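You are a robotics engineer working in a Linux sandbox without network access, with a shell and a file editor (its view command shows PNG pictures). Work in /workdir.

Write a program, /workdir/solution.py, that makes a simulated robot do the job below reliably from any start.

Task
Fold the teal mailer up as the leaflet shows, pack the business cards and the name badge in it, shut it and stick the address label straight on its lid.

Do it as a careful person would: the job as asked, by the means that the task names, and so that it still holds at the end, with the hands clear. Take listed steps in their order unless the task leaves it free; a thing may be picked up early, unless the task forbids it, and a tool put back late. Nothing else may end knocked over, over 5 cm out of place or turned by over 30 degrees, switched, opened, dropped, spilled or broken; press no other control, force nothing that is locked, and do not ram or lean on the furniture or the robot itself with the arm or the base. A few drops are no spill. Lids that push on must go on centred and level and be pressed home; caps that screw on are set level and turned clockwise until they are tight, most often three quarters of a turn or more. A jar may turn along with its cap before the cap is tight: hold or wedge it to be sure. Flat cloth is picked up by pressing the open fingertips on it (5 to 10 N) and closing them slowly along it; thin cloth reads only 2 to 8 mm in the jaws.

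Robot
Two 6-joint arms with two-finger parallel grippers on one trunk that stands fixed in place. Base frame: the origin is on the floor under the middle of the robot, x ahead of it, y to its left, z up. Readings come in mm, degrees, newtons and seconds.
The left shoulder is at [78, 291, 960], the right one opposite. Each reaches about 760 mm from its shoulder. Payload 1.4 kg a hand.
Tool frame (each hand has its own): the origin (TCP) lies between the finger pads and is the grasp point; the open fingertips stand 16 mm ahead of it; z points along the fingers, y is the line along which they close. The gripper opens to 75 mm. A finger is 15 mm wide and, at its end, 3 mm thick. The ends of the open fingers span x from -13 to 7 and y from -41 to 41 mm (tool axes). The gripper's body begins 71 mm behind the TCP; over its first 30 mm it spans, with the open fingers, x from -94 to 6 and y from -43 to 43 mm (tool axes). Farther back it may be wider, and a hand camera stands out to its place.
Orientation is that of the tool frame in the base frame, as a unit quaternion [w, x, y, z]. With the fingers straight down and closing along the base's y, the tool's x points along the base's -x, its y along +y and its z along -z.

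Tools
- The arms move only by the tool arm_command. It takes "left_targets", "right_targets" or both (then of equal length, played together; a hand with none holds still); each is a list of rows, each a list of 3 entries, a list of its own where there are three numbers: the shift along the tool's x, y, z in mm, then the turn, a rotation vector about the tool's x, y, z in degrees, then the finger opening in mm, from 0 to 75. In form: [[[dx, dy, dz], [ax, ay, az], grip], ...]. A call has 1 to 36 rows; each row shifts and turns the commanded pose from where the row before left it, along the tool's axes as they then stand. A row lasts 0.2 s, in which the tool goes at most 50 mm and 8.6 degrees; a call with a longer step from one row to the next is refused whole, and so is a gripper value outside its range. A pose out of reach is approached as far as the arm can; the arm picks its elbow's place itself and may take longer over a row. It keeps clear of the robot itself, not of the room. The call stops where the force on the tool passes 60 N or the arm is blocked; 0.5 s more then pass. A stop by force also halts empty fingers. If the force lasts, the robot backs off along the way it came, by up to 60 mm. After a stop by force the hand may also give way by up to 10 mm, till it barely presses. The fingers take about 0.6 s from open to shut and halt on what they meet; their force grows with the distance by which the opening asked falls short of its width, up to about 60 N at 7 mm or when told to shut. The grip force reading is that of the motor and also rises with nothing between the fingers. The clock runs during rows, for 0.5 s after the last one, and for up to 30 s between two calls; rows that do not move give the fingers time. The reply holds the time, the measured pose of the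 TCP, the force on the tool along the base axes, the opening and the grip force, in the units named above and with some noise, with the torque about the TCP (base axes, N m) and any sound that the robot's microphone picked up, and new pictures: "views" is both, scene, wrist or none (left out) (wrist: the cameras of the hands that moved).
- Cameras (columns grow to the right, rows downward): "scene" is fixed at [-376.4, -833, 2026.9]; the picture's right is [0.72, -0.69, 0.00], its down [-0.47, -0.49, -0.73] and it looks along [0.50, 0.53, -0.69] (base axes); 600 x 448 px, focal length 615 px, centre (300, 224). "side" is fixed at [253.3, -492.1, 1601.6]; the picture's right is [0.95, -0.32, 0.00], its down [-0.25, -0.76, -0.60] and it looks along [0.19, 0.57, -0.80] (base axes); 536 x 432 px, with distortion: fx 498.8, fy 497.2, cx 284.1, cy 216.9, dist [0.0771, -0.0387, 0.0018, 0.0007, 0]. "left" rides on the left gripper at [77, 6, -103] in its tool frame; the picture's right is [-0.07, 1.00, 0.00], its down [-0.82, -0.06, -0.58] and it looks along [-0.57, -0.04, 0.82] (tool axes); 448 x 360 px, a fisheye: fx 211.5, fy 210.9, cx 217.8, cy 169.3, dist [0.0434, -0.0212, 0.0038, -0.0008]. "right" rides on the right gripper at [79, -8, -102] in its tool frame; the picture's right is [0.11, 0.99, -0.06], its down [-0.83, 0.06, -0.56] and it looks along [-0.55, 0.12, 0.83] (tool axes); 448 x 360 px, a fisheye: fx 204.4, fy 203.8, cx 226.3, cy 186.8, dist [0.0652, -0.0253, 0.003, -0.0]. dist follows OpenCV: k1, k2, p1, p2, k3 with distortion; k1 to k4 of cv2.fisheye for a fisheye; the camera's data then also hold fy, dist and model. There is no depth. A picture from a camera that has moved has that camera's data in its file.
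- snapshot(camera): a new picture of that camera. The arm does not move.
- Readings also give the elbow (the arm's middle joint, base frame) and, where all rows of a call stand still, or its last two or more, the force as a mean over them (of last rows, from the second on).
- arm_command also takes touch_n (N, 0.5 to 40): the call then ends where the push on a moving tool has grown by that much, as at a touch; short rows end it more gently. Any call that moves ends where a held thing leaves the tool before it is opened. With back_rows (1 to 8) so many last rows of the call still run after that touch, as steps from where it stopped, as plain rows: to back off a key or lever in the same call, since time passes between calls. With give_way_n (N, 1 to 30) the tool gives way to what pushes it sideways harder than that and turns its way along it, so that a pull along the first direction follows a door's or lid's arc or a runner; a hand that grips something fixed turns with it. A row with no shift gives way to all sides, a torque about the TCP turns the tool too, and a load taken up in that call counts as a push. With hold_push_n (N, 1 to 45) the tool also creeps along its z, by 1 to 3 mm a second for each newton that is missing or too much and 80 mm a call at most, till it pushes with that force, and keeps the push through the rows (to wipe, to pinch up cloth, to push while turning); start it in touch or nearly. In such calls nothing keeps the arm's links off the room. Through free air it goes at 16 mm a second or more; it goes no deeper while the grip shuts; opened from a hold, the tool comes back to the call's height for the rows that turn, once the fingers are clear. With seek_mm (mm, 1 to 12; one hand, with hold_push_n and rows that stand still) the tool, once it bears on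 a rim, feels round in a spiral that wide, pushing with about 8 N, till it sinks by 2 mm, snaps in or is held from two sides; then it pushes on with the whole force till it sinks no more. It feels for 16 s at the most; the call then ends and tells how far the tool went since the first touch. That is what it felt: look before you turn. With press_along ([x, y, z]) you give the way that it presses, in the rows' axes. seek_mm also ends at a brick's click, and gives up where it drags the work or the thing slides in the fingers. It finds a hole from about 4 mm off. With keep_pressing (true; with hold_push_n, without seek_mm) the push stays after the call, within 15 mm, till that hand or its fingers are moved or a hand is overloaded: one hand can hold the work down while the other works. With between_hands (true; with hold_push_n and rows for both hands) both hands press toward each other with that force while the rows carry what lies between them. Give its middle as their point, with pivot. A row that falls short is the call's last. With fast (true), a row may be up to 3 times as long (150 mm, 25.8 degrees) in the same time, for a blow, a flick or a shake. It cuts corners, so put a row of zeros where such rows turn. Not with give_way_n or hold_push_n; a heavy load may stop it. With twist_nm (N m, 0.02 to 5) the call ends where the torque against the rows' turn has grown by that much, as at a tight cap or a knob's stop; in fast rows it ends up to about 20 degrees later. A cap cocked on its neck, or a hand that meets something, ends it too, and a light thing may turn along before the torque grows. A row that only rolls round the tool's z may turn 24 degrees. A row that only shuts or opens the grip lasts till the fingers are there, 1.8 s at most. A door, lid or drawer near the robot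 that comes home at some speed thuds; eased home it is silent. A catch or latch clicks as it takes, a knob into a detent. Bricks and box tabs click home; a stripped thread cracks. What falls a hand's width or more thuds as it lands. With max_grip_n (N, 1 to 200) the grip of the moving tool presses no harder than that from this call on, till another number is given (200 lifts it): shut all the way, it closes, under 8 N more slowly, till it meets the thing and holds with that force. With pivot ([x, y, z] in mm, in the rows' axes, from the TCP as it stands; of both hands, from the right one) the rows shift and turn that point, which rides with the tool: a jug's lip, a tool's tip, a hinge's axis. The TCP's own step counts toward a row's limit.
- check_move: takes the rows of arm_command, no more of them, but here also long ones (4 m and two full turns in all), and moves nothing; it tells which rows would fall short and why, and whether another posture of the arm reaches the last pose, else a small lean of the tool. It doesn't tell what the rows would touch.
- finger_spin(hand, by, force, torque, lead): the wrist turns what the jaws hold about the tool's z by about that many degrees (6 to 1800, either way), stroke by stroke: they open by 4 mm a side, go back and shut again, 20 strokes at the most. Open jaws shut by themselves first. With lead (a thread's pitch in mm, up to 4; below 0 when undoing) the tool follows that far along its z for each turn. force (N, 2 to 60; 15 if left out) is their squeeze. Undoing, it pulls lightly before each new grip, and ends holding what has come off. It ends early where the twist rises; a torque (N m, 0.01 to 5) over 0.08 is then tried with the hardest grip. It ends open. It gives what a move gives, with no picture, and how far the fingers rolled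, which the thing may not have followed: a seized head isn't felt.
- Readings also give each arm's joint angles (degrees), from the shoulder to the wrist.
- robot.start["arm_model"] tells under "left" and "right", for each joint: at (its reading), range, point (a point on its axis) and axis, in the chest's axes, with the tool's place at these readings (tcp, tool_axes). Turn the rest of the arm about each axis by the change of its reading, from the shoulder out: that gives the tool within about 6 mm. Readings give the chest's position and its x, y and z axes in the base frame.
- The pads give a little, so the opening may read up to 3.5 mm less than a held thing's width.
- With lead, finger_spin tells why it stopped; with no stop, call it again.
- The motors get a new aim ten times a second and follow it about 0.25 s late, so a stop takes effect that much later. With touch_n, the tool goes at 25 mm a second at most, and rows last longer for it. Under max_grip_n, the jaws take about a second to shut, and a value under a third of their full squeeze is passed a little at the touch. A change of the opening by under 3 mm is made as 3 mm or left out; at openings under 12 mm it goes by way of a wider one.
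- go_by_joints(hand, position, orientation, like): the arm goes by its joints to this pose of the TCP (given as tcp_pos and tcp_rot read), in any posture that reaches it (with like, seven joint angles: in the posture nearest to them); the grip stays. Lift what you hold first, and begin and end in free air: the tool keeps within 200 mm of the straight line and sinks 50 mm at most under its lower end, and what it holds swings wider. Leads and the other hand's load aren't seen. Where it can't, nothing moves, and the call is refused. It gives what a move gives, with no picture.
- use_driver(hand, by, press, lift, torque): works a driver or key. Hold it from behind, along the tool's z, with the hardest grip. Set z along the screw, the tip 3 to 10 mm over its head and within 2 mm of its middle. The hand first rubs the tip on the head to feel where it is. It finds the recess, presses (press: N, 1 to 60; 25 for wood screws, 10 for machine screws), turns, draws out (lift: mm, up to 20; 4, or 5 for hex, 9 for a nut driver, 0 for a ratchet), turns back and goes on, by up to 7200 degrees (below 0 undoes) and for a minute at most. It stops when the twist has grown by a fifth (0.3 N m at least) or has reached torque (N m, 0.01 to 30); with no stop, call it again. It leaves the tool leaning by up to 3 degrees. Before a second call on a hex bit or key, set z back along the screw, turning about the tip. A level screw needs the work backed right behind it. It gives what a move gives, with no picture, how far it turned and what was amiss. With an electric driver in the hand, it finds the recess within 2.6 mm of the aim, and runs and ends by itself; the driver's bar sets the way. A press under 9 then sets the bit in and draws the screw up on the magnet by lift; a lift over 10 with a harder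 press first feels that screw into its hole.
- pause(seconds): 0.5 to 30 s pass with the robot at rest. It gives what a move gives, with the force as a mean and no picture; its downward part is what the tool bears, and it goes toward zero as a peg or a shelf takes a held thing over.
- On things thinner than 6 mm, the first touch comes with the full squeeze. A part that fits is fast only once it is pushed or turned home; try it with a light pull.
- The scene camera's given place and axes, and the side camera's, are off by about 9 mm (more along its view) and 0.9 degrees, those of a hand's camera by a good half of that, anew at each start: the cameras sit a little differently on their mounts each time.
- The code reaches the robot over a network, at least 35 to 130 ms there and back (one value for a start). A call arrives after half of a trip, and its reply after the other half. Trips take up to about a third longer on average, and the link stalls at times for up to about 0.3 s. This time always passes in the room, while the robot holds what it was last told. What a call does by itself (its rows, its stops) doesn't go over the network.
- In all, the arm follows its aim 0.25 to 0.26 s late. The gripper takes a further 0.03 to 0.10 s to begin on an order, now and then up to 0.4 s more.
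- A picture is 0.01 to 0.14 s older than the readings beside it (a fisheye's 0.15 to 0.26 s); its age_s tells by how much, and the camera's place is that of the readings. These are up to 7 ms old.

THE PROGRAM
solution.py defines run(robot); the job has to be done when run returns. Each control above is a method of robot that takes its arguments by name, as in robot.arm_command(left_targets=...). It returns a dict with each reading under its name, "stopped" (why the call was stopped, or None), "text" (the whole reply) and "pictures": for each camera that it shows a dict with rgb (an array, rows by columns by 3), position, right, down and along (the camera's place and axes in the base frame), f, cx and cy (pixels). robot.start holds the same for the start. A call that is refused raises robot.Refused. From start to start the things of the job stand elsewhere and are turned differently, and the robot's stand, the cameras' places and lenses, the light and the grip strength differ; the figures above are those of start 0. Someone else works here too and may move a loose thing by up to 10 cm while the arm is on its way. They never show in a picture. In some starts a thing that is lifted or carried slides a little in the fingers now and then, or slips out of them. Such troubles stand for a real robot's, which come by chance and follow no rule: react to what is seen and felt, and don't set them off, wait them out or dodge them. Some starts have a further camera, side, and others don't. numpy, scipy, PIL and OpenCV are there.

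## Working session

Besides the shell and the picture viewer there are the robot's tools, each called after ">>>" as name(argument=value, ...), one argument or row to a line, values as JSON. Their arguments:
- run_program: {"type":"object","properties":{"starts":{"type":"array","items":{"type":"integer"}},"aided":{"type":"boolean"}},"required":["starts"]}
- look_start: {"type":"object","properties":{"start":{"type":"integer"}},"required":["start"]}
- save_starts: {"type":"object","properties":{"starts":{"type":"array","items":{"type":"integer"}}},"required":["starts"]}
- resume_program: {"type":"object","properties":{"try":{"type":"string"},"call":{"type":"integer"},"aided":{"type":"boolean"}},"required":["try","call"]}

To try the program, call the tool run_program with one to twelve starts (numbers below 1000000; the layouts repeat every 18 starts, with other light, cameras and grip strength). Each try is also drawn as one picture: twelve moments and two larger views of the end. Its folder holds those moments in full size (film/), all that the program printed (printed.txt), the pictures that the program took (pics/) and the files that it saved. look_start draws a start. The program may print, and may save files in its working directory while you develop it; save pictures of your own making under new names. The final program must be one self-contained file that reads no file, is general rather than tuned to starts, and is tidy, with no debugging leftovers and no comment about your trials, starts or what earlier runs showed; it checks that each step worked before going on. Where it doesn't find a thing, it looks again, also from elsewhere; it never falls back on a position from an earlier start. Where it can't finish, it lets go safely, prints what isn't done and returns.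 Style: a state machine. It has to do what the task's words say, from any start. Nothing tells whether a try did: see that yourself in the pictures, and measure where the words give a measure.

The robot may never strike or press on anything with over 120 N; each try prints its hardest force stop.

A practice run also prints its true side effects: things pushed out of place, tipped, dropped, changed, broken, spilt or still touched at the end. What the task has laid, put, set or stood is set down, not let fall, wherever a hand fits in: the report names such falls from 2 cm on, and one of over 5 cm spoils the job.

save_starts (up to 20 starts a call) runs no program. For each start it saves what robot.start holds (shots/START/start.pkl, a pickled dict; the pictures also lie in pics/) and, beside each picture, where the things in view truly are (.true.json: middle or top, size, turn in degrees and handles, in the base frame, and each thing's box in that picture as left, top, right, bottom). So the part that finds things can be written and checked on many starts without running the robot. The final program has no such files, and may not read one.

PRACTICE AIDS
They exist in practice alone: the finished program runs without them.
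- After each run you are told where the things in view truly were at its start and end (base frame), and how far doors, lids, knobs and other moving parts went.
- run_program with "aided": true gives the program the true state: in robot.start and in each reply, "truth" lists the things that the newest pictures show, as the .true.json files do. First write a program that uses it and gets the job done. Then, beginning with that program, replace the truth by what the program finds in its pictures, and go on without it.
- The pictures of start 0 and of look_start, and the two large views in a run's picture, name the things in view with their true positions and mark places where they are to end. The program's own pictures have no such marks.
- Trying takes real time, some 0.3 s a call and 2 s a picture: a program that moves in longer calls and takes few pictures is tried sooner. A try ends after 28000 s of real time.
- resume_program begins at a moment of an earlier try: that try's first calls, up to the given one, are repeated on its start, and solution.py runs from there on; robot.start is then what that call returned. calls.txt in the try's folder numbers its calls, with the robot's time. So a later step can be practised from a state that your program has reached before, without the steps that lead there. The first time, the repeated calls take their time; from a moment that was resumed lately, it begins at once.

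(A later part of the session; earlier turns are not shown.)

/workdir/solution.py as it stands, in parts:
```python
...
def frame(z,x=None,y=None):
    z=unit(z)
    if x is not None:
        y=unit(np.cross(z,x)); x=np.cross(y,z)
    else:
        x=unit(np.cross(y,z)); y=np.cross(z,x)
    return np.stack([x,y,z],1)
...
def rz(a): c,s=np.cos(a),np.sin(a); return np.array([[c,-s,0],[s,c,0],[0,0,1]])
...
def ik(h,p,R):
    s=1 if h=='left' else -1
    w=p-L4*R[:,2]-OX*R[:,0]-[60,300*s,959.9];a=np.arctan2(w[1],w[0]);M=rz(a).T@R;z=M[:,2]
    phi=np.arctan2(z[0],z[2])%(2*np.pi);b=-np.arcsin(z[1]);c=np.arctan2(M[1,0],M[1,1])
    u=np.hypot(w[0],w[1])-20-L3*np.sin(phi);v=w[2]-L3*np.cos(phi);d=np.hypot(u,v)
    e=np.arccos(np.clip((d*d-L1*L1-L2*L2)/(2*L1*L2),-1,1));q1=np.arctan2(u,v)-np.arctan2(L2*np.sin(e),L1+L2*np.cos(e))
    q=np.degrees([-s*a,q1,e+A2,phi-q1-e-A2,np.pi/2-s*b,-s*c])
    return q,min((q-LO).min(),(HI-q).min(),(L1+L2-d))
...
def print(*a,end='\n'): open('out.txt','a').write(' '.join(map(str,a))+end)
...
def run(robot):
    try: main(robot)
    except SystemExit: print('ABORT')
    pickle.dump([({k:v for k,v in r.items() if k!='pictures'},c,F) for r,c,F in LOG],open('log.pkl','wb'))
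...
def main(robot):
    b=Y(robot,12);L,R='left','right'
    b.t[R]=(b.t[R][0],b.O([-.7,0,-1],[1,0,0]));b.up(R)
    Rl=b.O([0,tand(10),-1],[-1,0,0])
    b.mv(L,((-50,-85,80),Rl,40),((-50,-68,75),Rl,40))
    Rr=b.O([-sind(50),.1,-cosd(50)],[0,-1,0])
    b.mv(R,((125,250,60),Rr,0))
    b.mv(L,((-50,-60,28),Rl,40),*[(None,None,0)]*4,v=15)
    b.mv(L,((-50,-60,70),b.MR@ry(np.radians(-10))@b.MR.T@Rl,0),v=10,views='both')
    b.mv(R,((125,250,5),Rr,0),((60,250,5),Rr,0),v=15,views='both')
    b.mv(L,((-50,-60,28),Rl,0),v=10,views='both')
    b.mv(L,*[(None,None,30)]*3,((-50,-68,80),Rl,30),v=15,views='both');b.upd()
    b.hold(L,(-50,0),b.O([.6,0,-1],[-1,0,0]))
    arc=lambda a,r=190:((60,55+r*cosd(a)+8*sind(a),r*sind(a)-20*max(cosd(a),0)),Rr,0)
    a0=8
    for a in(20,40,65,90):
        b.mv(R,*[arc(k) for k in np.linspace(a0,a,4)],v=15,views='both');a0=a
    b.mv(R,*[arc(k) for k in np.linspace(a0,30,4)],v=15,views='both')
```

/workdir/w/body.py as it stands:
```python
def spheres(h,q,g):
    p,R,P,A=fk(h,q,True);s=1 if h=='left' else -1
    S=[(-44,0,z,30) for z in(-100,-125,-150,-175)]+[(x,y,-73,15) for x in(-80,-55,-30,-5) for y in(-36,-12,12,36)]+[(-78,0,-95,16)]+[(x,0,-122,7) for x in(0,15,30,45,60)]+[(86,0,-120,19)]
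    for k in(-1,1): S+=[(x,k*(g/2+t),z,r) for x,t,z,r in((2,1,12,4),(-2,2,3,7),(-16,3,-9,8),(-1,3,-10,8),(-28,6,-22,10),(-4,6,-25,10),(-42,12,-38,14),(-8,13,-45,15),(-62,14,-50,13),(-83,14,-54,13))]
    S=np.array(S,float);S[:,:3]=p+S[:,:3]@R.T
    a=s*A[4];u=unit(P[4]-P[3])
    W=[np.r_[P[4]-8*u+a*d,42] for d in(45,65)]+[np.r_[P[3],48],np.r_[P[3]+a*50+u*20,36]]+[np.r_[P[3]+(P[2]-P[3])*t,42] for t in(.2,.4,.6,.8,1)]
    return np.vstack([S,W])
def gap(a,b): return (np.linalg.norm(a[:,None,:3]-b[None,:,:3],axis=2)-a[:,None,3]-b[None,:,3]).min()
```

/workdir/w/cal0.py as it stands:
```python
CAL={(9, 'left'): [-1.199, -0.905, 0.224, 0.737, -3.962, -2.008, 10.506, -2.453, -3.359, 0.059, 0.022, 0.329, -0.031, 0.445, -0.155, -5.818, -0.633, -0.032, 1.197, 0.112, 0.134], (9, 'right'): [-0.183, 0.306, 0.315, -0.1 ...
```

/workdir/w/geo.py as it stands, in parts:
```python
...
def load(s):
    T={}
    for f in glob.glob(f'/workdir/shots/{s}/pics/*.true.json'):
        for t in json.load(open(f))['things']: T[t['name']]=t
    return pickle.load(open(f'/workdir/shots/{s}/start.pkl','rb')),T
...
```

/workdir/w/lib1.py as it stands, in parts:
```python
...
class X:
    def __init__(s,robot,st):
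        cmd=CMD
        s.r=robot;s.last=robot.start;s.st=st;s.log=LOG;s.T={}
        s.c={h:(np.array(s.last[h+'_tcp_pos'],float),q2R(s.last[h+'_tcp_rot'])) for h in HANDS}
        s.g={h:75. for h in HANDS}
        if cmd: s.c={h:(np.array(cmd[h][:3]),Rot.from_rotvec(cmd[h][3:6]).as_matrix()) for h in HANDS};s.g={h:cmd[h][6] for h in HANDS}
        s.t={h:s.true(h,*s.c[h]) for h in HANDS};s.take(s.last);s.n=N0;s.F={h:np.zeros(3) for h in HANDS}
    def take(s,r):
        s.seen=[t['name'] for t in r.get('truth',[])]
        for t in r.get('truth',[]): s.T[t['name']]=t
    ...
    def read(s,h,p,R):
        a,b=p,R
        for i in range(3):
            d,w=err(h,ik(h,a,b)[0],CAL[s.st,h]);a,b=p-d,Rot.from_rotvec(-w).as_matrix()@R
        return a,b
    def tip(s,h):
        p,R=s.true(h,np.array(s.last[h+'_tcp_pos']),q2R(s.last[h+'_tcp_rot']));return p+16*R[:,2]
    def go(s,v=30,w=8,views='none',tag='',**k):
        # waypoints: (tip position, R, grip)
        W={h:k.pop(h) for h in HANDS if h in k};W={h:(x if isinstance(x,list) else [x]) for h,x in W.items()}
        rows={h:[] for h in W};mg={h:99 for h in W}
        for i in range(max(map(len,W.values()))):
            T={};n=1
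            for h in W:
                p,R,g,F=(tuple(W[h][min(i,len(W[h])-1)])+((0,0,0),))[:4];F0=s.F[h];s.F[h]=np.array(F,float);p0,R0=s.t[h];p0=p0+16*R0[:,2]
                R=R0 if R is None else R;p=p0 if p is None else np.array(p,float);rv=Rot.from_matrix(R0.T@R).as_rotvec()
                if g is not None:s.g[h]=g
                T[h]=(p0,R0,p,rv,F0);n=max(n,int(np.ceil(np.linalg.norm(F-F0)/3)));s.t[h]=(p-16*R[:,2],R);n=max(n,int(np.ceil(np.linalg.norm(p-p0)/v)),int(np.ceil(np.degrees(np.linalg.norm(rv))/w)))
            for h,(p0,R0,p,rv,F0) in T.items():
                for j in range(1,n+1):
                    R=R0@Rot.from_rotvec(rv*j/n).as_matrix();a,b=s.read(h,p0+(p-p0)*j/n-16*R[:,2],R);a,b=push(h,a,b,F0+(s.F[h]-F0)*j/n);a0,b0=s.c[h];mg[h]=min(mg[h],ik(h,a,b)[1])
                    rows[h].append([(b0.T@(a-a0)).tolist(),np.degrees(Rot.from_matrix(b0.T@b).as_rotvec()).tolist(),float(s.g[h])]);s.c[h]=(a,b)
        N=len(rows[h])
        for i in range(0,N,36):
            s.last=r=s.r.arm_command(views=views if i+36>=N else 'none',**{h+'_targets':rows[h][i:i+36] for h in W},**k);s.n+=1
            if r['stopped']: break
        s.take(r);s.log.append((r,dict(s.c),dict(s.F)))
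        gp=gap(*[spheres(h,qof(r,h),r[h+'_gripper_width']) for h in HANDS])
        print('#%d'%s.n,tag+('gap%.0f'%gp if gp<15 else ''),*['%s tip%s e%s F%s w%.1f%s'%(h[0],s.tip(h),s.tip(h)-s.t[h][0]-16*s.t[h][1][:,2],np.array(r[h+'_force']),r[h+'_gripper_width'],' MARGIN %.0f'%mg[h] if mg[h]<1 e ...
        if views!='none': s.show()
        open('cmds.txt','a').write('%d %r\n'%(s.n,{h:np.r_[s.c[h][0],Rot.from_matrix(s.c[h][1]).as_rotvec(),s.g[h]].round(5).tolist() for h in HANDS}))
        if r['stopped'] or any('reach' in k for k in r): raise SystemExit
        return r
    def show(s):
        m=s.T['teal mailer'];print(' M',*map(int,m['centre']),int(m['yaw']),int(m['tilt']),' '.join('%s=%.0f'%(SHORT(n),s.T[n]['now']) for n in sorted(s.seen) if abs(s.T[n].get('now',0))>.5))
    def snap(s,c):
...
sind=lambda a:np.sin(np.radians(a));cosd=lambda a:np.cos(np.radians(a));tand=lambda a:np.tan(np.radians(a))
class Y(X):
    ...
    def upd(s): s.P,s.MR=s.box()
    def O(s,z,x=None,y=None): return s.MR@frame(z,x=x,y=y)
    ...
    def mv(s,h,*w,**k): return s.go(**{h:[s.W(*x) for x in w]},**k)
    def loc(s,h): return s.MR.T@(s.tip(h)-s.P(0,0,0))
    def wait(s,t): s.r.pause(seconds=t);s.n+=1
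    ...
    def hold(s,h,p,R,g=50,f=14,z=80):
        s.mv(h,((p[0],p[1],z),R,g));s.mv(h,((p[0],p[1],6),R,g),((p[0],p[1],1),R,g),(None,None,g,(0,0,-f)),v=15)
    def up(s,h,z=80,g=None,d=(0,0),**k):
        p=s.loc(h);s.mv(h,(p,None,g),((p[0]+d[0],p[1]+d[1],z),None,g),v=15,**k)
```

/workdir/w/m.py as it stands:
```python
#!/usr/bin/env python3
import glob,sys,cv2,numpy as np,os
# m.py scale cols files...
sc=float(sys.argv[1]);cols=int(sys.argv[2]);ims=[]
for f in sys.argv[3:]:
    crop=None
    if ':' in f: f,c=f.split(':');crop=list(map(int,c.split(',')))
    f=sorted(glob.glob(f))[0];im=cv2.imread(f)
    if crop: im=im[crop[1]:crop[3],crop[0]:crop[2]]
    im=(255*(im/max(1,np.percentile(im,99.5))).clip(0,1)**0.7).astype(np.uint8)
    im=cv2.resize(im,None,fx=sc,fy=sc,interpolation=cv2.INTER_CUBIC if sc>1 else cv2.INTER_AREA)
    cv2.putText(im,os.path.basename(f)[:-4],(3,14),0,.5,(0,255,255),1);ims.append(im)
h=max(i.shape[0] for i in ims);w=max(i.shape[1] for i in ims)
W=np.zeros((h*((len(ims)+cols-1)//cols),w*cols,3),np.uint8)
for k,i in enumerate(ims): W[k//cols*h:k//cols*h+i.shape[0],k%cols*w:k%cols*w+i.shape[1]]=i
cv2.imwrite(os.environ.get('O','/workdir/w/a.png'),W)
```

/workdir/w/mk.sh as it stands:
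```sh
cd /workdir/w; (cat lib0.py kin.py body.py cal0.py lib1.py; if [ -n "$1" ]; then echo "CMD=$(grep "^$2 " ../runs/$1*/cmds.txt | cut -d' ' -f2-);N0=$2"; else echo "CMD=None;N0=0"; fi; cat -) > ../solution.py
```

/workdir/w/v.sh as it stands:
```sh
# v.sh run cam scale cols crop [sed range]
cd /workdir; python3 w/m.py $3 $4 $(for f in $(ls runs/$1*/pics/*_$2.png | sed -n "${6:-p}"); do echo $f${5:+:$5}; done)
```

View /workdir/w/a.png

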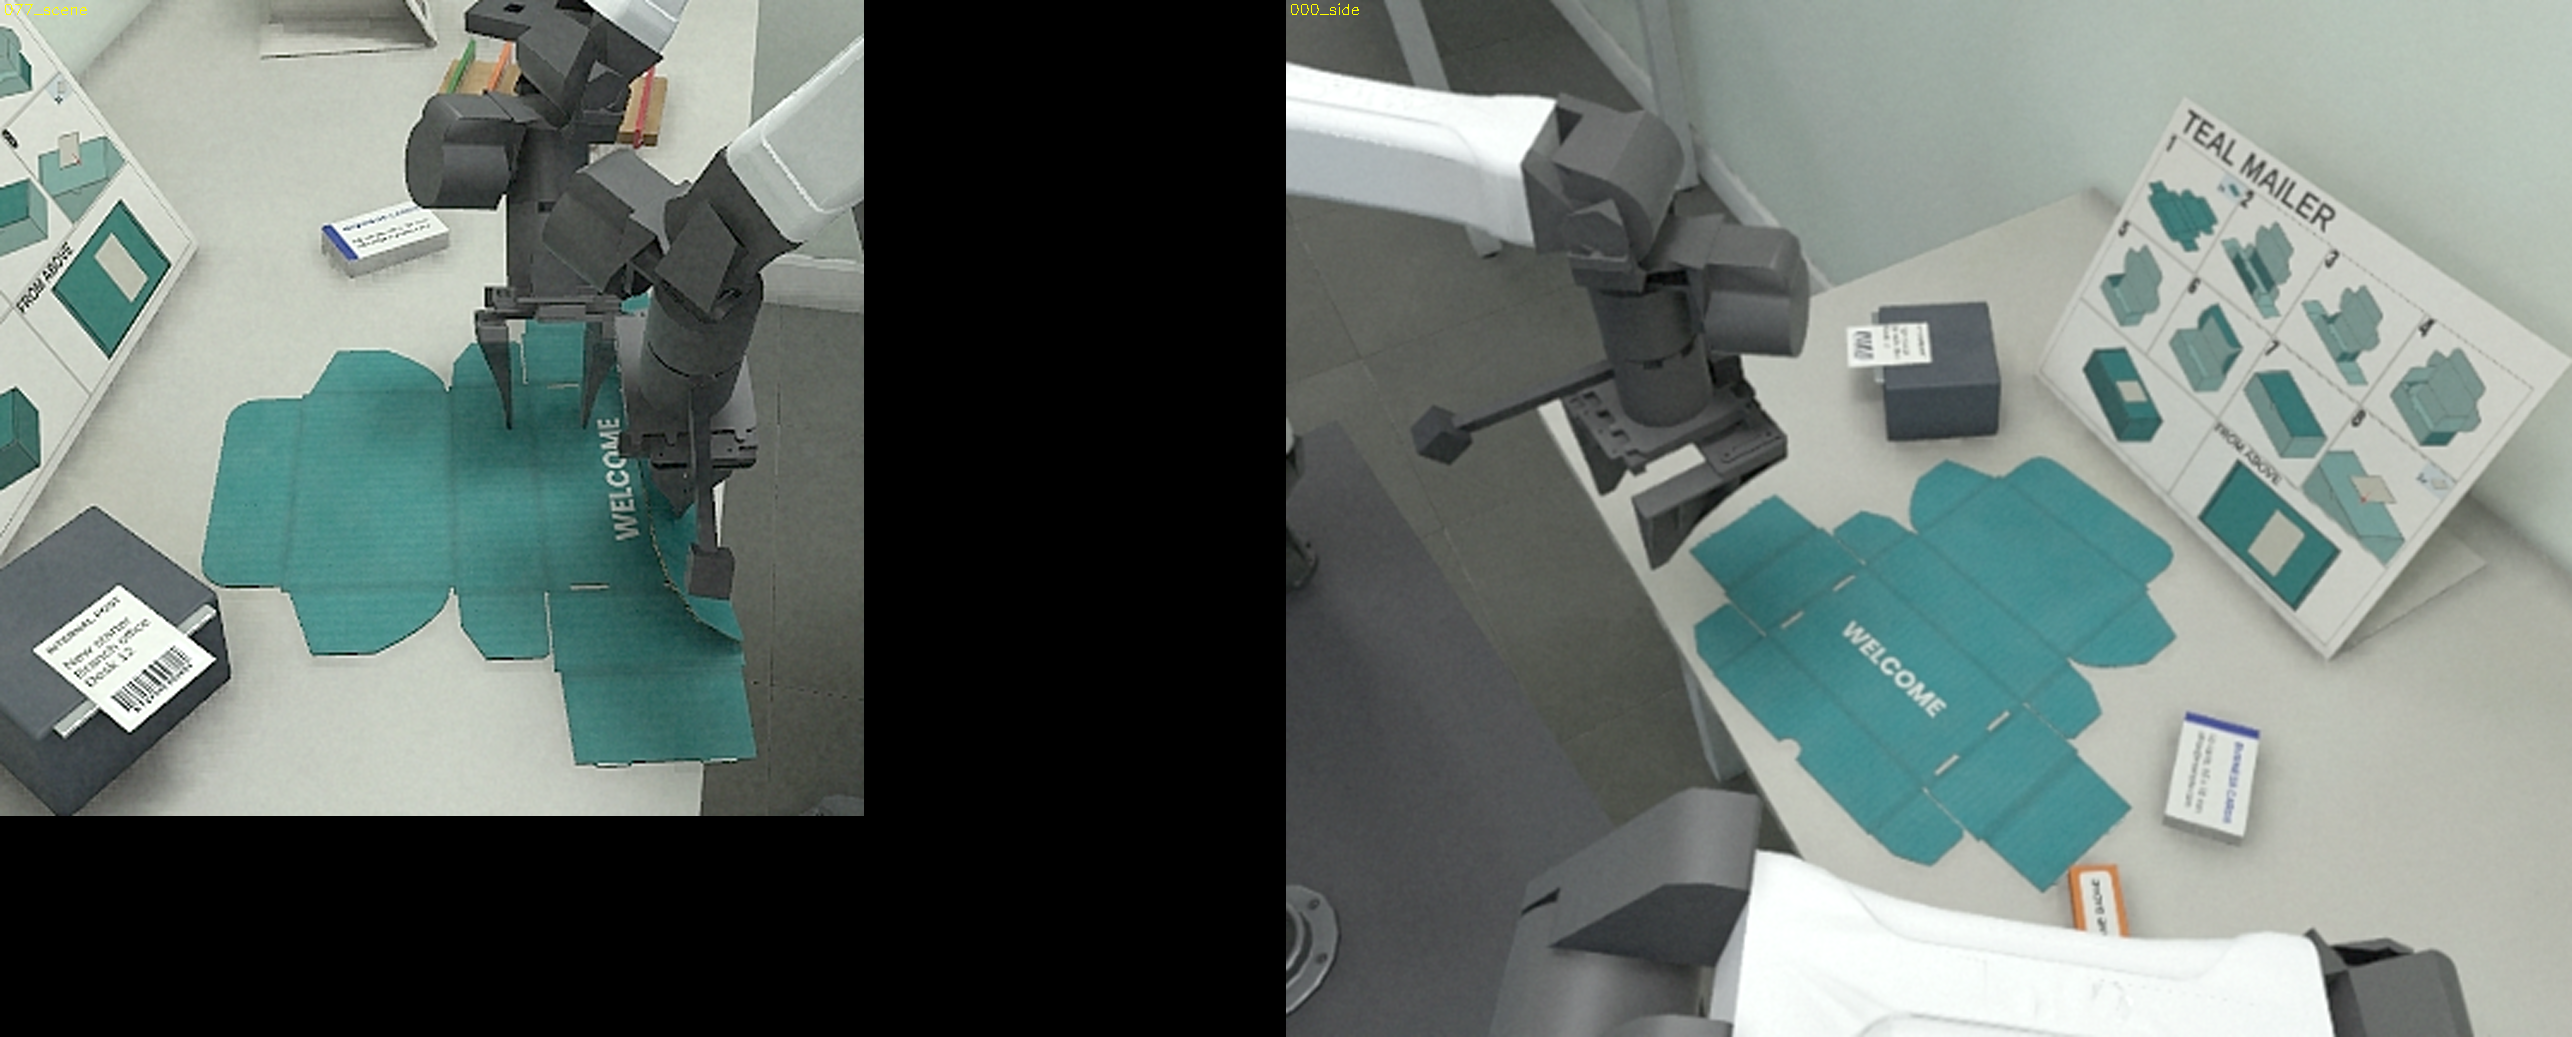

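```bash
cd /workdir/w; python3 - <<'E'
s=open('lib1.py').read()
i=s.index("        open('cmds.txt'");j=s.index("\n",i)
s=s[:i]+"""        open('cmds.txt','a').write('%d %r\\n'%(s.n,pickle.dumps((s.c,s.t,s.F,s.g,s.T))))"""+s[j:]
s=s.replace("if cmd: s.c=","if isinstance(cmd,dict): s.c=")
s=s.replace("    def take(s,r):","        if isinstance(cmd,bytes): s.c,s.t,s.F,s.g,s.T=pickle.loads(cmd)\n    def take(s,r):")
s=s.replace("'%s tip%s e%s F%s w%.1f%s'%(h[0],s.tip(h),s.tip(h)-s.t[h][0]-16*s.t[h][1][:,2],np.array(r[h+'_force']),","'%s e%s F%s w%.1f%s'%(h[0],I(s.tip(h)-s.t[h][0]-16*s.t[h][1][:,2]),I(r[h+'_force']),")
s=s.replace("LOG=[]","LOG=[];I=lambda v:','.join('%d'%round(x) for x in v)").replace("abs(s.T[n].get('now',0))>.5","abs(s.T[n].get('now',0))>1.5")
open('lib1.py','w').write(s)
E
sed -n '/^def main/,$p' ../solution.py | sed 's/    b.t\[R\]=.*/    Q=b.O([-.7,0,-1],[1,0,0]);b.t[R]=(b.P(40,45,2)-16*Q[:,2],Q);b.F[R]=np.array([0,0,-14.]);b.up(R)/' > e.txt; sh mk.sh 019 62 < e.txt
```

```text
(no output)
```

>>> resume_program(
  try="019_start12",
  call=62,
  aided=true,
)

```text
start 12: the program ran to its end; ended at 406 s after 3 calls; force stops 0; side effects: none; picture: runs/021_start12/film.png
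truly, at the start (base frame, mm): teal mailer middle [423.0, -19.0, 758.0], turned -85.0 degrees; business cards middle [555.0, -256.0, 767.0], turned -146.0 degrees; teal mailer inside top [427.0, -19.0, 759.0], turned -85.0 degrees; name badge middle [410.0, -282.0, 765.0], turned 55.0 degrees; address label middle [616.0, 239.0, 833.0], turned -124.0 degrees; name slat middle [331.0, -508.0, 774.0], turned -96.0 degrees; name slat middle [369.0, -512.0, 774.0], turned -96.0 degrees; teal mailer left front ear middle [331.0, 96.0, 758.0], turned to -0.0 degrees (shut 90.0, open 0.0); name slat middle [407.0, -516.0, 774.0], turned -96.0 degrees; teal mailer front wall middle [340.0, -26.0, 758.0], turned to 0.0 degrees (shut 90.0, open 0.0); slat holder middle [426.0, -518.0, 764.0], turned -96.0 degrees; name slat middle [445.0, -520.0, 774.0], turned -96.0 degrees; teal mailer left outer wall middle [412.0, 111.0, 758.0], turned to 0.0 degrees (shut 90.0, open 0.0); teal mailer left wall top middle [409.0, 142.0, 758.0], turned to 0.0 degrees (shut 90.0, open 0.0); teal mailer left inner wall middle [407.0, 172.0, 758.0], turned to 0.0 degrees (shut 90.0, open 0.0); name slat middle [483.0, -525.0, 774.0], turned -96.0 degrees
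truly, at the end (base frame, mm): teal mailer middle [356.0, 8.0, 758.0], turned -83.0 degrees; business cards middle [555.0, -256.0, 767.0], turned -146.0 degrees; teal mailer inside top [360.0, 9.0, 759.0], turned -83.0 degrees; name badge middle [410.0, -283.0, 765.0], turned 55.0 degrees; address label middle [616.0, 239.0, 833.0], turned -124.0 degrees; teal mailer right lid wing middle [537.0, -84.0, 758.0], turned to 0.0 degrees (shut 90.0, open 0.0); teal mailer front wall middle [299.0, 1.0, 787.0], turned to 85.2 degrees (shut 90.0, open 0.0); teal mailer left front ear middle [281.0, 122.0, 785.0], turned to -6.3 degrees (shut 90.0, open 0.0); teal mailer right back ear middle [453.0, -103.0, 758.0], turned to 0.0 degrees (shut 90.0, open 0.0); teal mailer lid middle [521.0, 29.0, 758.0], turned to 0.0 degrees (shut 90.0, open 0.0); teal mailer left outer wall middle [340.0, 137.0, 758.0], turned to 0.1 degrees (shut 90.0, open 0.0); teal mailer tuck flap middle [601.0, 39.0, 758.0], turned to -0.0 degrees (shut 90.0, open 0.0); teal mailer back wall middle [439.0, 19.0, 758.0], turned to -0.0 degrees (shut 90.0, open 0.0); teal mailer left wall top middle [336.0, 168.0, 758.0], turned to -0.0 degrees (shut 90.0, open 0.0); teal mailer right front ear middle [312.0, -121.0, 785.0], turned to -6.3 degrees (shut 90.0, open 0.0); teal mailer left inner wall middle [332.0, 199.0, 758.0], turned to -0.1 degrees (shut 90.0, open 0.0)
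truly, parts that move: teal mailer left front ear turns from 90 (shut) to 0 (open) degrees: -0 at the start, -6.3 to -0 on the way, -6.3 at the end; teal mailer front wall turns from 90 (shut) to 0 (open) degrees: 0 at the start, 0 to 85.2 on the way, 85.2 at the end; teal mailer left outer wall turns from 90 (shut) to 0 (open) degrees: 0 at the start, 0 to 0.1 on the way, 0.1 at the end; teal mailer left wall top turns from 90 (shut) to 0 (open) degrees: 0 at the start, 0 to 0 on the way, -0 at the end; teal mailer left inner wall turns from 90 (shut) to 0 (open) degrees: 0 at the start, -0.1 to 0 on the way, -0.1 at the end; teal mailer back wall turns from 90 (shut) to 0 (open) degrees: -0 at the start, -0 to -0 on the way, -0 at the end; teal mailer right back ear turns from 90 (shut) to 0 (open) degrees: 0 at the start, 0 to 0 on the way, 0 at the end; teal mailer right outer wall turns from 90 (shut) to 0 (open) degrees: 0 at the start, 0 to 0 on the way, 0 at the end
```

```bash
cd /workdir; cat runs/021*/out.txt; sh w/v.sh 021 scene 1.1 4 60,60,460,430 '2p;4p;7p;8p'
```

```text
#63  r e0,-1,-1 F2,1,-1 w49.7 
#64  l e-3,0,-1 F0,1,0 w40.0 
#65  r e-87,21,8 F-2,-1,0 w0.0 MARGIN -65  right hand out of reach, approached as far as the arm can: row 8 (row 8: the arm can't take that pose from this posture; short by 16.0 mm and 7.0 degrees)
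ABORTls: cannot access 'runs/021*/pics/*_scene.png': No such file or directory
Traceback (most recent call last):
  File "/workdir/w/m.py", line 13, in <module>
    h=max(i.shape[0] for i in ims);w=max(i.shape[1] for i in ims)
ValueError: max() iterable argument is empty
```

```bash
cd /workdir/w; cat > dry.py <<'E'
import sys,glob,os,json;sys.path.insert(0,'/workdir');sys.dont_write_bytecode=True
import solution as S,numpy as np,pickle
from geo import load
from scipy.spatial.transform import Rotation as Rot
os.makedirs('/tmp/dry',exist_ok=True);os.chdir('/tmp/dry');os.system('rm -f *')
st,T=load(int(os.environ.get('ST',12)))
if isinstance(S.CMD,bytes): T=pickle.loads(S.CMD)[4]
if os.environ.get('M'): m=eval(os.environ['M']);T['teal mailer'].update(centre=m[:3],yaw=m[3])
class F:
    start=dict(st,truth=list(T.values()))
    def __init__(s): s.b=None
    def arm_command(s,**k):
        b=sys._getframe(1).f_locals['s'];r=dict(s.start,stopped=None)
        for h in S.HANDS:
            p,R=b.c[h];q=Rot.from_matrix(R).as_quat();r[h+'_tcp_pos']=p;r[h+'_tcp_rot']=np.r_[q[3],q[:3]];r[h+'_joint angles']=np.insert(S.ik(h,*b.t[h])[0],2,0);r[h+'_gripper_width']=b.g[h]
            for w in k.get(h+'_targets',[]): assert np.linalg.norm(w[1])<8.6 and np.linalg.norm(w[0])<50,w
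        return r
    def snapshot(s,**k): return s.start
    def pause(s,**k): return s.start
S.run(F())
for l in open('out.txt'):
    if 'MARGIN' in l or 'gap' in l: print(l[:90].strip())
E
echo 'python3 dry.py' >> mk.sh
sed -i 's/Rr=b.O(\[-sind(50),.1,-cosd(50)\]/Rr=b.O([-.7,.5,-.6]/' e.txt; M=356,8,758,-83 sh mk.sh 019 62 < e.txt
```

```text
#64  r e0,0,0 F0,-1,0 w50.0 MARGIN -38
#66  r e0,0,0 F0,-1,0 w0.0 MARGIN -29
```

```bash
cd /workdir/w; python3 - <<'E'
import sys;sys.path.insert(0,'..')
from solution import *
import builtins
MR=rz(np.radians(-83));c=np.array([356,8,758])
for z in([-.7,.5,-.6],[-.6,.65,-.55],[-.6,.7,-.5]):
  for p in((125,250,60),(125,250,5),(60,250,5),(60,190,130),(60,55,190),(60,-100,110)):
    R=MR@frame(z,x=[0,-1,0]);builtins.print(z,p,*ik('right',c+MR@p-16*R[:,2],R),MR.T@R[:,0])
E
```

```text
[-0.7, 0.5, -0.6] (125, 250, 60) [ 7.8 61.2 64.5 13.9 48.6 29.9] 46.61795824159123 [-0.4 -0.9 -0.3]
[-0.7, 0.5, -0.6] (125, 250, 5) [ 7.8 67.9 64.8  7.  48.6 29.9] 46.61795824159123 [-0.4 -0.9 -0.3]
[-0.7, 0.5, -0.6] (60, 250, 5) [14.7 68.5 64.3  2.6 53.3 36.5] 49.412206439629585 [-0.4 -0.9 -0.3]
[-0.7, 0.5, -0.6] (60, 190, 130) [15.7 41.4 85.7  8.  54.  37.3] 51.98051828189195 [-0.4 -0.9 -0.3]
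[-0.7, 0.5, -0.6] (60, 55, 190) [ 19.    9.2 118.9   5.3  56.4  40.2] 54.39712459858832 [-0.4 -0.9 -0.3]
[-0.7, 0.5, -0.6] (60, -100, 110) [ 28.5 -11.1 162.3 -21.4  63.5  47.4] 12.726247979860403 [-0.4 -0.9 -0.3]
[-0.6, 0.65, -0.55] (125, 250, 60) [ 9.2 53.7 82.8 -7.2 56.5 36. ] 54.52926245771416 [-0.5 -0.8 -0.4]
[-0.6, 0.65, -0.55] (125, 250, 5) [  9.2  61.3  82.4 -14.4  56.5  36. ] 54.52926245771416 [-0.5 -0.8 -0.4]
[-0.6, 0.65, -0.55] (60, 250, 5) [ 16.5  62.6  80.5 -16.4  62.3  41.2] 55.44337916530333 [-0.5 -0.8 -0.4]
[-0.6, 0.65, -0.55] (60, 190, 130) [17.8 35.5 98.9 -8.1 63.3 42. ] 61.33542569441211 [-0.5 -0.8 -0.4]
[-0.6, 0.65, -0.55] (60, 55, 190) [ 22.4   3.2 128.5  -6.7  67.   45. ] 46.52338962239145 [-0.5 -0.8 -0.4]
[-0.6, 0.65, -0.55] (60, -100, 110) [ 36.  -16.2 169.1 -30.3  78.4  52.9] 5.927747184053857 [-0.5 -0.8 -0.4]
[-0.6, 0.7, -0.5] (125, 250, 60) [  9.1  53.1  87.9 -16.3  56.8  40.1] 54.79608023073805 [-0.5 -0.7 -0.4]
[-0.6, 0.7, -0.5] (125, 250, 5) [  9.1  61.2  86.8 -23.3  56.8  40.1] 54.79608023073805 [-0.5 -0.7 -0.4]
[-0.6, 0.7, -0.5] (60, 250, 5) [ 16.5  62.4  84.9 -25.   63.   44.9] 55.57373581919846 [-0.5 -0.7 -0.4]
[-0.6, 0.7, -0.5] (60, 190, 130) [ 17.8  34.7 103.8 -16.6  64.1  45.7] 62.126540777197334 [-0.5 -0.7 -0.4]
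[-0.6, 0.7, -0.5] (60, 55, 190) [ 22.6   2.2 133.1 -14.4  68.2  48.4] 41.92185667747208 [-0.5 -0.7 -0.4]
[-0.6, 0.7, -0.5] (60, -100, 110) [ 37.2 -14.3 172.9 -39.7  80.8  55.9] 2.0707557788132647 [-0.5 -0.7 -0.4]
```

>>> resume_program(
  try="019_start12",
  call=62,
  aided=true,
)

```text
start 12: the program ran to its end; ended at 434 s after 15 calls; force stops 0; side effects: post box is still touched; post box flap is still touched; picture: runs/022_start12/film.png
truly, at the start (base frame, mm): teal mailer middle [423.0, -19.0, 758.0], turned -85.0 degrees; business cards middle [555.0, -256.0, 767.0], turned -146.0 degrees; teal mailer inside top [427.0, -19.0, 759.0], turned -85.0 degrees; name badge middle [410.0, -282.0, 765.0], turned 55.0 degrees; address label middle [616.0, 239.0, 833.0], turned -124.0 degrees; name slat middle [331.0, -508.0, 774.0], turned -96.0 degrees; name slat middle [369.0, -512.0, 774.0], turned -96.0 degrees; teal mailer left front ear middle [331.0, 96.0, 758.0], turned to -0.0 degrees (shut 90.0, open 0.0); name slat middle [407.0, -516.0, 774.0], turned -96.0 degrees; teal mailer front wall middle [340.0, -26.0, 758.0], turned to 0.0 degrees (shut 90.0, open 0.0); slat holder middle [426.0, -518.0, 764.0], turned -96.0 degrees; name slat middle [445.0, -520.0, 774.0], turned -96.0 degrees; teal mailer left outer wall middle [412.0, 111.0, 758.0], turned to 0.0 degrees (shut 90.0, open 0.0); teal mailer left wall top middle [409.0, 142.0, 758.0], turned to 0.0 degrees (shut 90.0, open 0.0); teal mailer left inner wall middle [407.0, 172.0, 758.0], turned to 0.0 degrees (shut 90.0, open 0.0); name slat middle [483.0, -525.0, 774.0], turned -96.0 degrees
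truly, at the end (base frame, mm): teal mailer middle [353.0, 17.0, 758.0], turned -80.0 degrees; business cards middle [555.0, -256.0, 767.0], turned -146.0 degrees; teal mailer inside top [356.0, 18.0, 759.0], turned -80.0 degrees; name badge middle [410.0, -283.0, 765.0], turned 55.0 degrees; address label middle [616.0, 239.0, 833.0], turned -124.0 degrees; teal mailer left outer wall middle [329.0, 145.0, 759.0], turned to 0.7 degrees (shut 90.0, open 0.0); teal mailer right lid wing middle [525.0, -68.0, 812.0], turned to 0.0 degrees (shut 90.0, open 0.0); teal mailer front wall middle [296.0, 7.0, 787.0], turned to 84.1 degrees (shut 90.0, open 0.0); teal mailer left front ear middle [271.0, 127.0, 785.0], turned to -6.3 degrees (shut 90.0, open 0.0); teal mailer tuck flap middle [572.0, 57.0, 850.0], turned to 1.0 degrees (shut 90.0, open 0.0); teal mailer back wall middle [432.0, 32.0, 772.0], turned to 28.4 degrees (shut 90.0, open 0.0); teal mailer left back ear middle [408.0, 152.0, 772.0], turned to 0.9 degrees (shut 90.0, open 0.0); teal mailer left wall top middle [324.0, 176.0, 759.0], turned to -0.0 degrees (shut 90.0, open 0.0); teal mailer lid middle [503.0, 45.0, 812.0], turned to 0.2 degrees (shut 90.0, open 0.0); teal mailer left inner wall middle [318.0, 206.0, 759.0], turned to -0.1 degrees (shut 90.0, open 0.0); teal mailer right back ear middle [452.0, -89.0, 772.0], turned to 0.5 degrees (shut 90.0, open 0.0)
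truly, parts that move: teal mailer left front ear turns from 90 (shut) to 0 (open) degrees: -0 at the start, -6.3 to -0 on the way, -6.3 at the end; teal mailer front wall turns from 90 (shut) to 0 (open) degrees: 0 at the start, 0 to 85.2 on the way, 84.1 at the end; teal mailer left outer wall turns from 90 (shut) to 0 (open) degrees: 0 at the start, 0 to 0.7 on the way, 0.7 at the end; teal mailer left wall top turns from 90 (shut) to 0 (open) degrees: 0 at the start, 0 to 0 on the way, -0 at the end; teal mailer left inner wall turns from 90 (shut) to 0 (open) degrees: 0 at the start, -0.1 to 0 on the way, -0.1 at the end; teal mailer back wall turns from 90 (shut) to 0 (open) degrees: -0 at the start, -0.1 to 75.6 on the way, 28.4 at the end; teal mailer right back ear turns from 90 (shut) to 0 (open) degrees: 0 at the start, -1 to 0.5 on the way, 0.5 at the end; teal mailer right outer wall turns from 90 (shut) to 0 (open) degrees: 0 at the start, 0 to 0 on the way, 0 at the end
```

```bash
cd /workdir; cat runs/022*/out.txt; sh w/v.sh 022 scene 1.1 4 60,60,460,430 '2p;4p;7p;8p'
```

```text
#63  r e0,-1,-1 F2,1,-1 w49.7 
#64  l e-3,0,-1 F0,1,0 w40.0 
#65  r e-3,1,1 F-2,0,0 w0.0 
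#66  l e-3,-3,-1 F0,1,1 w1.3 
#67  l e-2,0,-4 F-1,0,0 w1.3  M 352 6 799 -83 11 fw=74 lfe=-6 rfe=-6
#68  r e3,-6,2 F-4,-1,1 w0.0  M 350 10 798 -82 11 fw=75 lfe=-6 rfe=-6
#69  l e-1,1,0 F-1,1,0 w1.3  M 354 13 762 -82 4 fw=84 lfe=-6
#70  l e-1,-2,-5 F0,0,0 w30.2  M 353 14 762 -82 4 fw=84 lfe=-6 rfe=-6
#71  l e-2,0,-4 F-2,0,0 w50.3 
#72  l e-5,3,-6 F0,-1,12 w50.3 
#73  r e10,-15,-6 F4,-2,-2 w0.0  M 352 16 758 -80 0 bw=9 fw=84 lfe=-6 l=7
#74  r e13,-15,-8 F4,-1,-1 w0.0  M 352 16 758 -80 0 bw=25 fw=84 lfe=-6 l=12
#75  r e13,-16,-6 F4,0,0 w0.0  M 352 17 758 -80 0 bw=52 fw=84 lfe=-6 l=12
#76  r e23,-17,-7 F8,-1,-3 w0.0  the left forearm leant on something, up to 5 N:  M 349 15 759 -82 1 bw=76 fw=84 lfe=-6 l=10
#77  r e8,-9,2 F-3,-2,0 w0.0  the left forearm leant on something, up to 4 N:  M 353 17 758 -80 0 bw=28 fw=84 lfe=-6
```

View /workdir/w/a.png

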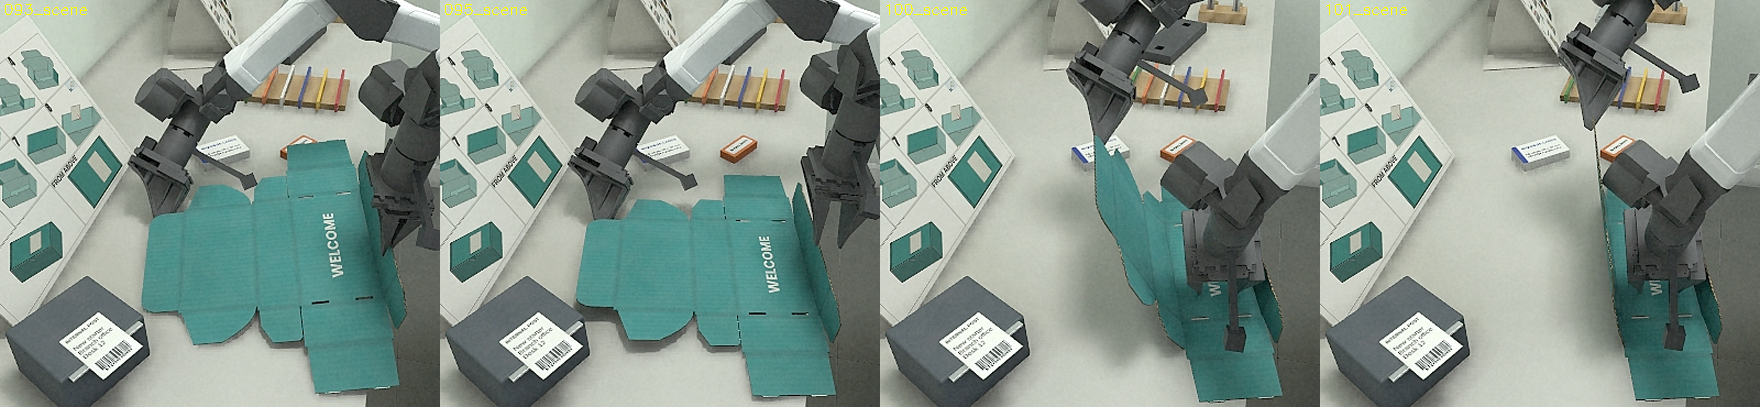

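```bash
cd /workdir/w; sed -i 's/    def loc(s,h): return s.MR.T@(s.tip(h)-s.P(0,0,0))/    def loc(s,h): return s.MR.T@((s.t[h][0]+16*s.t[h][1][:,2] if type(s.r).__name__=="F" else s.tip(h))-s.P(0,0,0))/' lib1.py; sh mk.sh 022 77 <<'E'
def main(robot):
    b=Y(robot,12);L,R='left','right'
    b.up(L,70,d=(-20,0));b.hold(L,(-190,10),b.O([.6,.3,-1],y=[0,1,0]),z=70) if 0 else b.hold(L,(-195,10),b.O([.8,0,-1],[-1,0,0]),z=70)
    Rr=b.O([-.7,.5,-.6],[0,-1,0]);Rr2=b.O([-.7,.1,-.6],[0,-1,0])
    arc=lambda a,r=185:((60,55+r*cosd(a)+8*sind(a),r*sind(a)-20*max(cosd(a),0)),Rr if a<70 else Rr2,0)
    a0=30
    for a in(90,125,150):
        b.mv(R,*[arc(k) for k in np.linspace(a0,a,5)],v=25,views='both');a0=a
    b.wait(30);b.wait(30)
    b.mv(R,*[arc(k) for k in np.linspace(a0,55,7)],v=20,views='both')
    b.mv(R,((170,190,170),Rr,0),((210,0,150),Rr,0))
    b.hold(R,(120,0),b.O([-.8,0,-1],[1,0,0]),z=30)
    b.up(L,80,0)
    Rl=b.O([.3,.3,-1],[0,-1,0])
    b.mv(L,((-140,-85,80),Rl,0),((-140,-80,12),Rl,0))
    ear=lambda a,k,r=38:((-98-r*cosd(a),k*(55-r*sind(a)),12),Rl,0)
    a0=-30
    for a in(45,90,135):
        b.mv(L,*[ear(k,-1) for k in np.linspace(a0,a,4)],v=12,views='both');a0=a
    b.mv(L,((-170,0,20),Rl,0),views='both')
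E
```

```text
(no output)
```

>>> resume_program(
  try="022_start12",
  call=77,
  aided=true,
)

```text
start 12: the program ran to its end; ended at 535 s after 18 calls; force stops 0; side effects: post box right side is still touched; picture: runs/023_start12/film.png
truly, at the start (base frame, mm): teal mailer middle [423.0, -19.0, 758.0], turned -85.0 degrees; business cards middle [555.0, -256.0, 767.0], turned -146.0 degrees; teal mailer inside top [427.0, -19.0, 759.0], turned -85.0 degrees; name badge middle [410.0, -282.0, 765.0], turned 55.0 degrees; address label middle [616.0, 239.0, 833.0], turned -124.0 degrees; name slat middle [331.0, -508.0, 774.0], turned -96.0 degrees; name slat middle [369.0, -512.0, 774.0], turned -96.0 degrees; teal mailer left front ear middle [331.0, 96.0, 758.0], turned to -0.0 degrees (shut 90.0, open 0.0); name slat middle [407.0, -516.0, 774.0], turned -96.0 degrees; teal mailer front wall middle [340.0, -26.0, 758.0], turned to 0.0 degrees (shut 90.0, open 0.0); slat holder middle [426.0, -518.0, 764.0], turned -96.0 degrees; name slat middle [445.0, -520.0, 774.0], turned -96.0 degrees; teal mailer left outer wall middle [412.0, 111.0, 758.0], turned to 0.0 degrees (shut 90.0, open 0.0); teal mailer left wall top middle [409.0, 142.0, 758.0], turned to 0.0 degrees (shut 90.0, open 0.0); teal mailer left inner wall middle [407.0, 172.0, 758.0], turned to 0.0 degrees (shut 90.0, open 0.0); name slat middle [483.0, -525.0, 774.0], turned -96.0 degrees
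truly, at the end (base frame, mm): teal mailer middle [356.0, 19.0, 758.0], turned -81.0 degrees; business cards middle [555.0, -256.0, 767.0], turned -146.0 degrees; teal mailer inside top [360.0, 19.0, 759.0], turned -81.0 degrees; name badge middle [410.0, -283.0, 765.0], turned 55.0 degrees; address label middle [616.0, 239.0, 833.0], turned -124.0 degrees; teal mailer right outer wall middle [376.0, -110.0, 758.0], turned to -0.0 degrees (shut 90.0, open 0.0); teal mailer right wall top middle [381.0, -141.0, 758.0], turned to 0.2 degrees (shut 90.0, open 0.0); teal mailer left inner wall middle [326.0, 208.0, 760.0], turned to 1.3 degrees (shut 90.0, open 0.0); teal mailer left wall top middle [331.0, 178.0, 759.0], turned to 1.0 degrees (shut 90.0, open 0.0); teal mailer right inner wall middle [386.0, -171.0, 758.0], turned to 0.0 degrees (shut 90.0, open 0.0); teal mailer left outer wall middle [336.0, 147.0, 758.0], turned to 0.2 degrees (shut 90.0, open 0.0); teal mailer right back ear middle [434.0, -93.0, 785.0], turned to -1.2 degrees (shut 90.0, open 0.0); teal mailer right front ear middle [315.0, -112.0, 785.0], turned to -9.1 degrees (shut 90.0, open 0.0); teal mailer left front ear middle [282.0, 131.0, 786.0], turned to 2.5 degrees (shut 90.0, open 0.0); teal mailer left back ear middle [396.0, 149.0, 785.0], turned to -1.2 degrees (shut 90.0, open 0.0); teal mailer right lid wing middle [443.0, -83.0, 871.0], turned to 0.0 degrees (shut 90.0, open 0.0)
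truly, parts that move: teal mailer left front ear turns from 90 (shut) to 0 (open) degrees: -0 at the start, -6.3 to 17.8 on the way, 2.5 at the end; teal mailer front wall turns from 90 (shut) to 0 (open) degrees: 0 at the start, 0 to 85.2 on the way, 84.1 at the end; teal mailer left outer wall turns from 90 (shut) to 0 (open) degrees: 0 at the start, -8.6 to 1.9 on the way, 0.2 at the end; teal mailer left wall top turns from 90 (shut) to 0 (open) degrees: 0 at the start, -0.3 to 6.7 on the way, 1 at the end; teal mailer left inner wall turns from 90 (shut) to 0 (open) degrees: 0 at the start, -0.1 to 1.5 on the way, 1.3 at the end; teal mailer back wall turns from 90 (shut) to 0 (open) degrees: -0 at the start, -0.1 to 82.8 on the way, 82.4 at the end; teal mailer right back ear turns from 90 (shut) to 0 (open) degrees: 0 at the start, -1.2 to 0.5 on the way, -1.2 at the end; teal mailer right outer wall turns from 90 (shut) to 0 (open) degrees: 0 at the start, 0 to 1.9 on the way, -0 at the end
```

```bash
cd /workdir; cat runs/023*/out.txt; sh w/v.sh 023 scene 1.1 4 60,60,460,430 '3p;4p;7p;8p'
```

```text
#78  l e-2,-1,-4 F1,-1,-1 w50.3 
#79  l e0,0,-1 F0,-1,1 w50.3 
#80  l e-2,1,0 F-1,1,16 w50.4 
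#81  r e5,-3,-3 F3,0,2 w0.0  M 351 19 770 -79 5 bw=83 lfe=-6 low=2 lwt=2 l=7
#82  r e5,-2,0 F-1,0,0 w0.0  M 351 18 758 -79 0 fw=84 lfe=-6 l=7 rfe=-6
#83  r e6,-1,2 F2,0,1 w0.0  M 351 18 758 -79 0 fw=84 lbe=-3 lfe=-6 l=12 rfe=-6
#86  r e0,-3,-2 F4,0,-1 w0.0  M 351 18 758 -79 0 bw=82 lfe=-6
#87  r e1,0,-4 F1,0,0 w0.0 
#88  r e1,-2,3 F-2,0,1 w50.2 
#89  r e1,-2,1 F1,-2,15 w50.2 
#90  l e-4,-1,-5 F0,0,-1 w0.0 
#91  l e-3,-3,2 F0,1,1 w0.0 
#92  l e-21,5,-4 F-5,2,6 w0.0  M 351 18 761 -79 1 lfe=17 low=-6 lwt=5 rfe=-13
#93  l e-38,21,-9 F-6,6,7 w0.0  M 353 18 762 -80 2 lfe=18 low=-9 lwt=6 rfe=-25 row=2
#94  l e-32,47,-10 F-6,12,18 w0.0  M 353 18 761 -80 2 lfe=18 low=-8 lwt=7 rfe=-21 row=2
#95  l e-7,0,-4 F1,-1,0 w0.0  M 356 19 758 -81 0 lfe=2 rfe=-9
```

View /workdir/w/a.png

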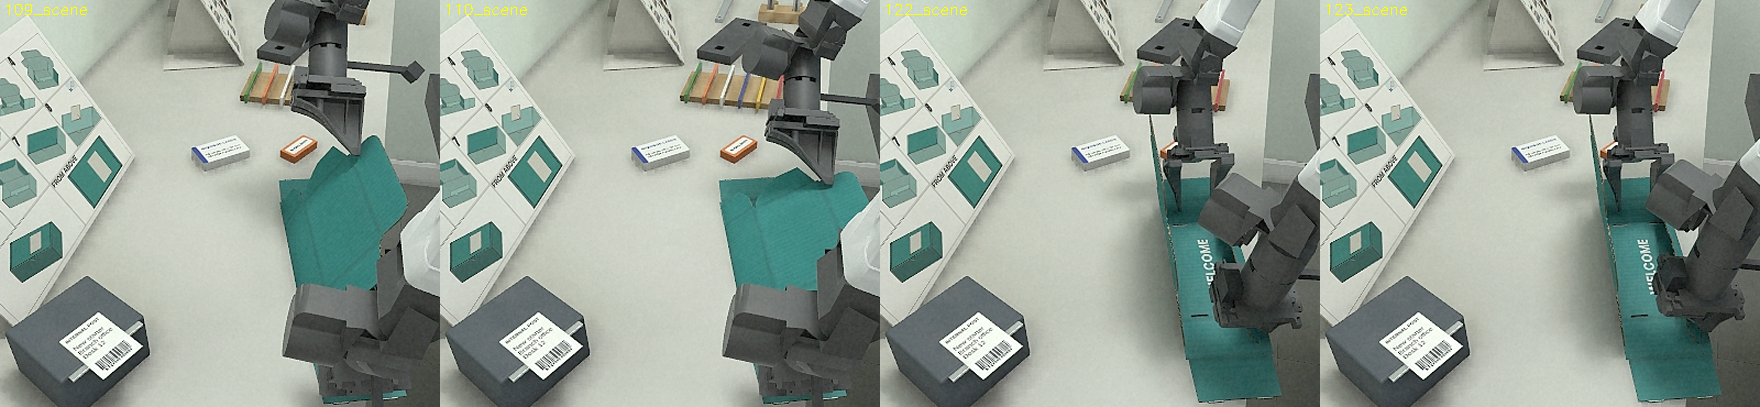

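```bash
cd /workdir/w; cat > steps.txt <<'E'
L,R='left','right'
def ears(b,h):
    s=-1 if h==L else 1
    Rf=b.O([-s*.8,.75,-1],[0,-1,0]);Rb=b.O([-s*.9,.1,-1],[0,-1,0]);Rb2=b.O([-s*.9,.6,-1],[0,-1,0])
    z=12
    b.mv(h,((s*165,-90,80),Rf,0),((s*138,-78,z),Rf,0))
    b.mv(h,*[((s*x,y,z),Rf,0) for x,y in((137,-50),(130,-32),(115,-22),(92,-20))],v=10,views='both')
    b.mv(h,((s*175,-20,z),Rf,0),((s*185,20,z),Rb,0),((s*175,85,z),Rb,0),((s*138,80,z),Rb,0),views='wrist')
    b.mv(h,*[((s*x,y,z),Q,0) for x,y,Q in((137,55,Rb),(130,36,Rb),(115,24,Rb2),(92,20,Rb2))],v=10,views='both')
    Rs=b.O([-s*.6,.15,-1],[s,0,0])
    b.mv(h,((s*165,15,z),Rb2,0),((s*170,0,18),Rs,56),views='wrist')
    for x,g in((110,56),(85,56),(72,66),(72,75)): b.mv(h,((s*x,0,18),Rs,g),(None,None,g),v=10,views='both')
    b.wait(20)
    b.mv(h,((s*90,0,18),Rs,56),((s*150,0,18),Rs,56),v=10,views='both')
E
(cat steps.txt; cat <<'E'
def main(robot):
    b=Y(robot,12)
    ears(b,L)
    b.hold(L,(-180,0),b.O([.6,.0,-1],[-1,0,0]),z=20)
    b.up(R,20,d=(50,0));b.up(R,80,0);b.upd()
    ears(b,R)
E
) | sh mk.sh 023 90
```

```text
#91  l e0,0,0 F0,-1,0 w0.0 MARGIN -8
#92  l e0,0,0 F0,-1,0 w0.0 MARGIN -6  M 351 18 758 -79 0 bw=82 fw=84 lfe=-6 rfe=-6
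```

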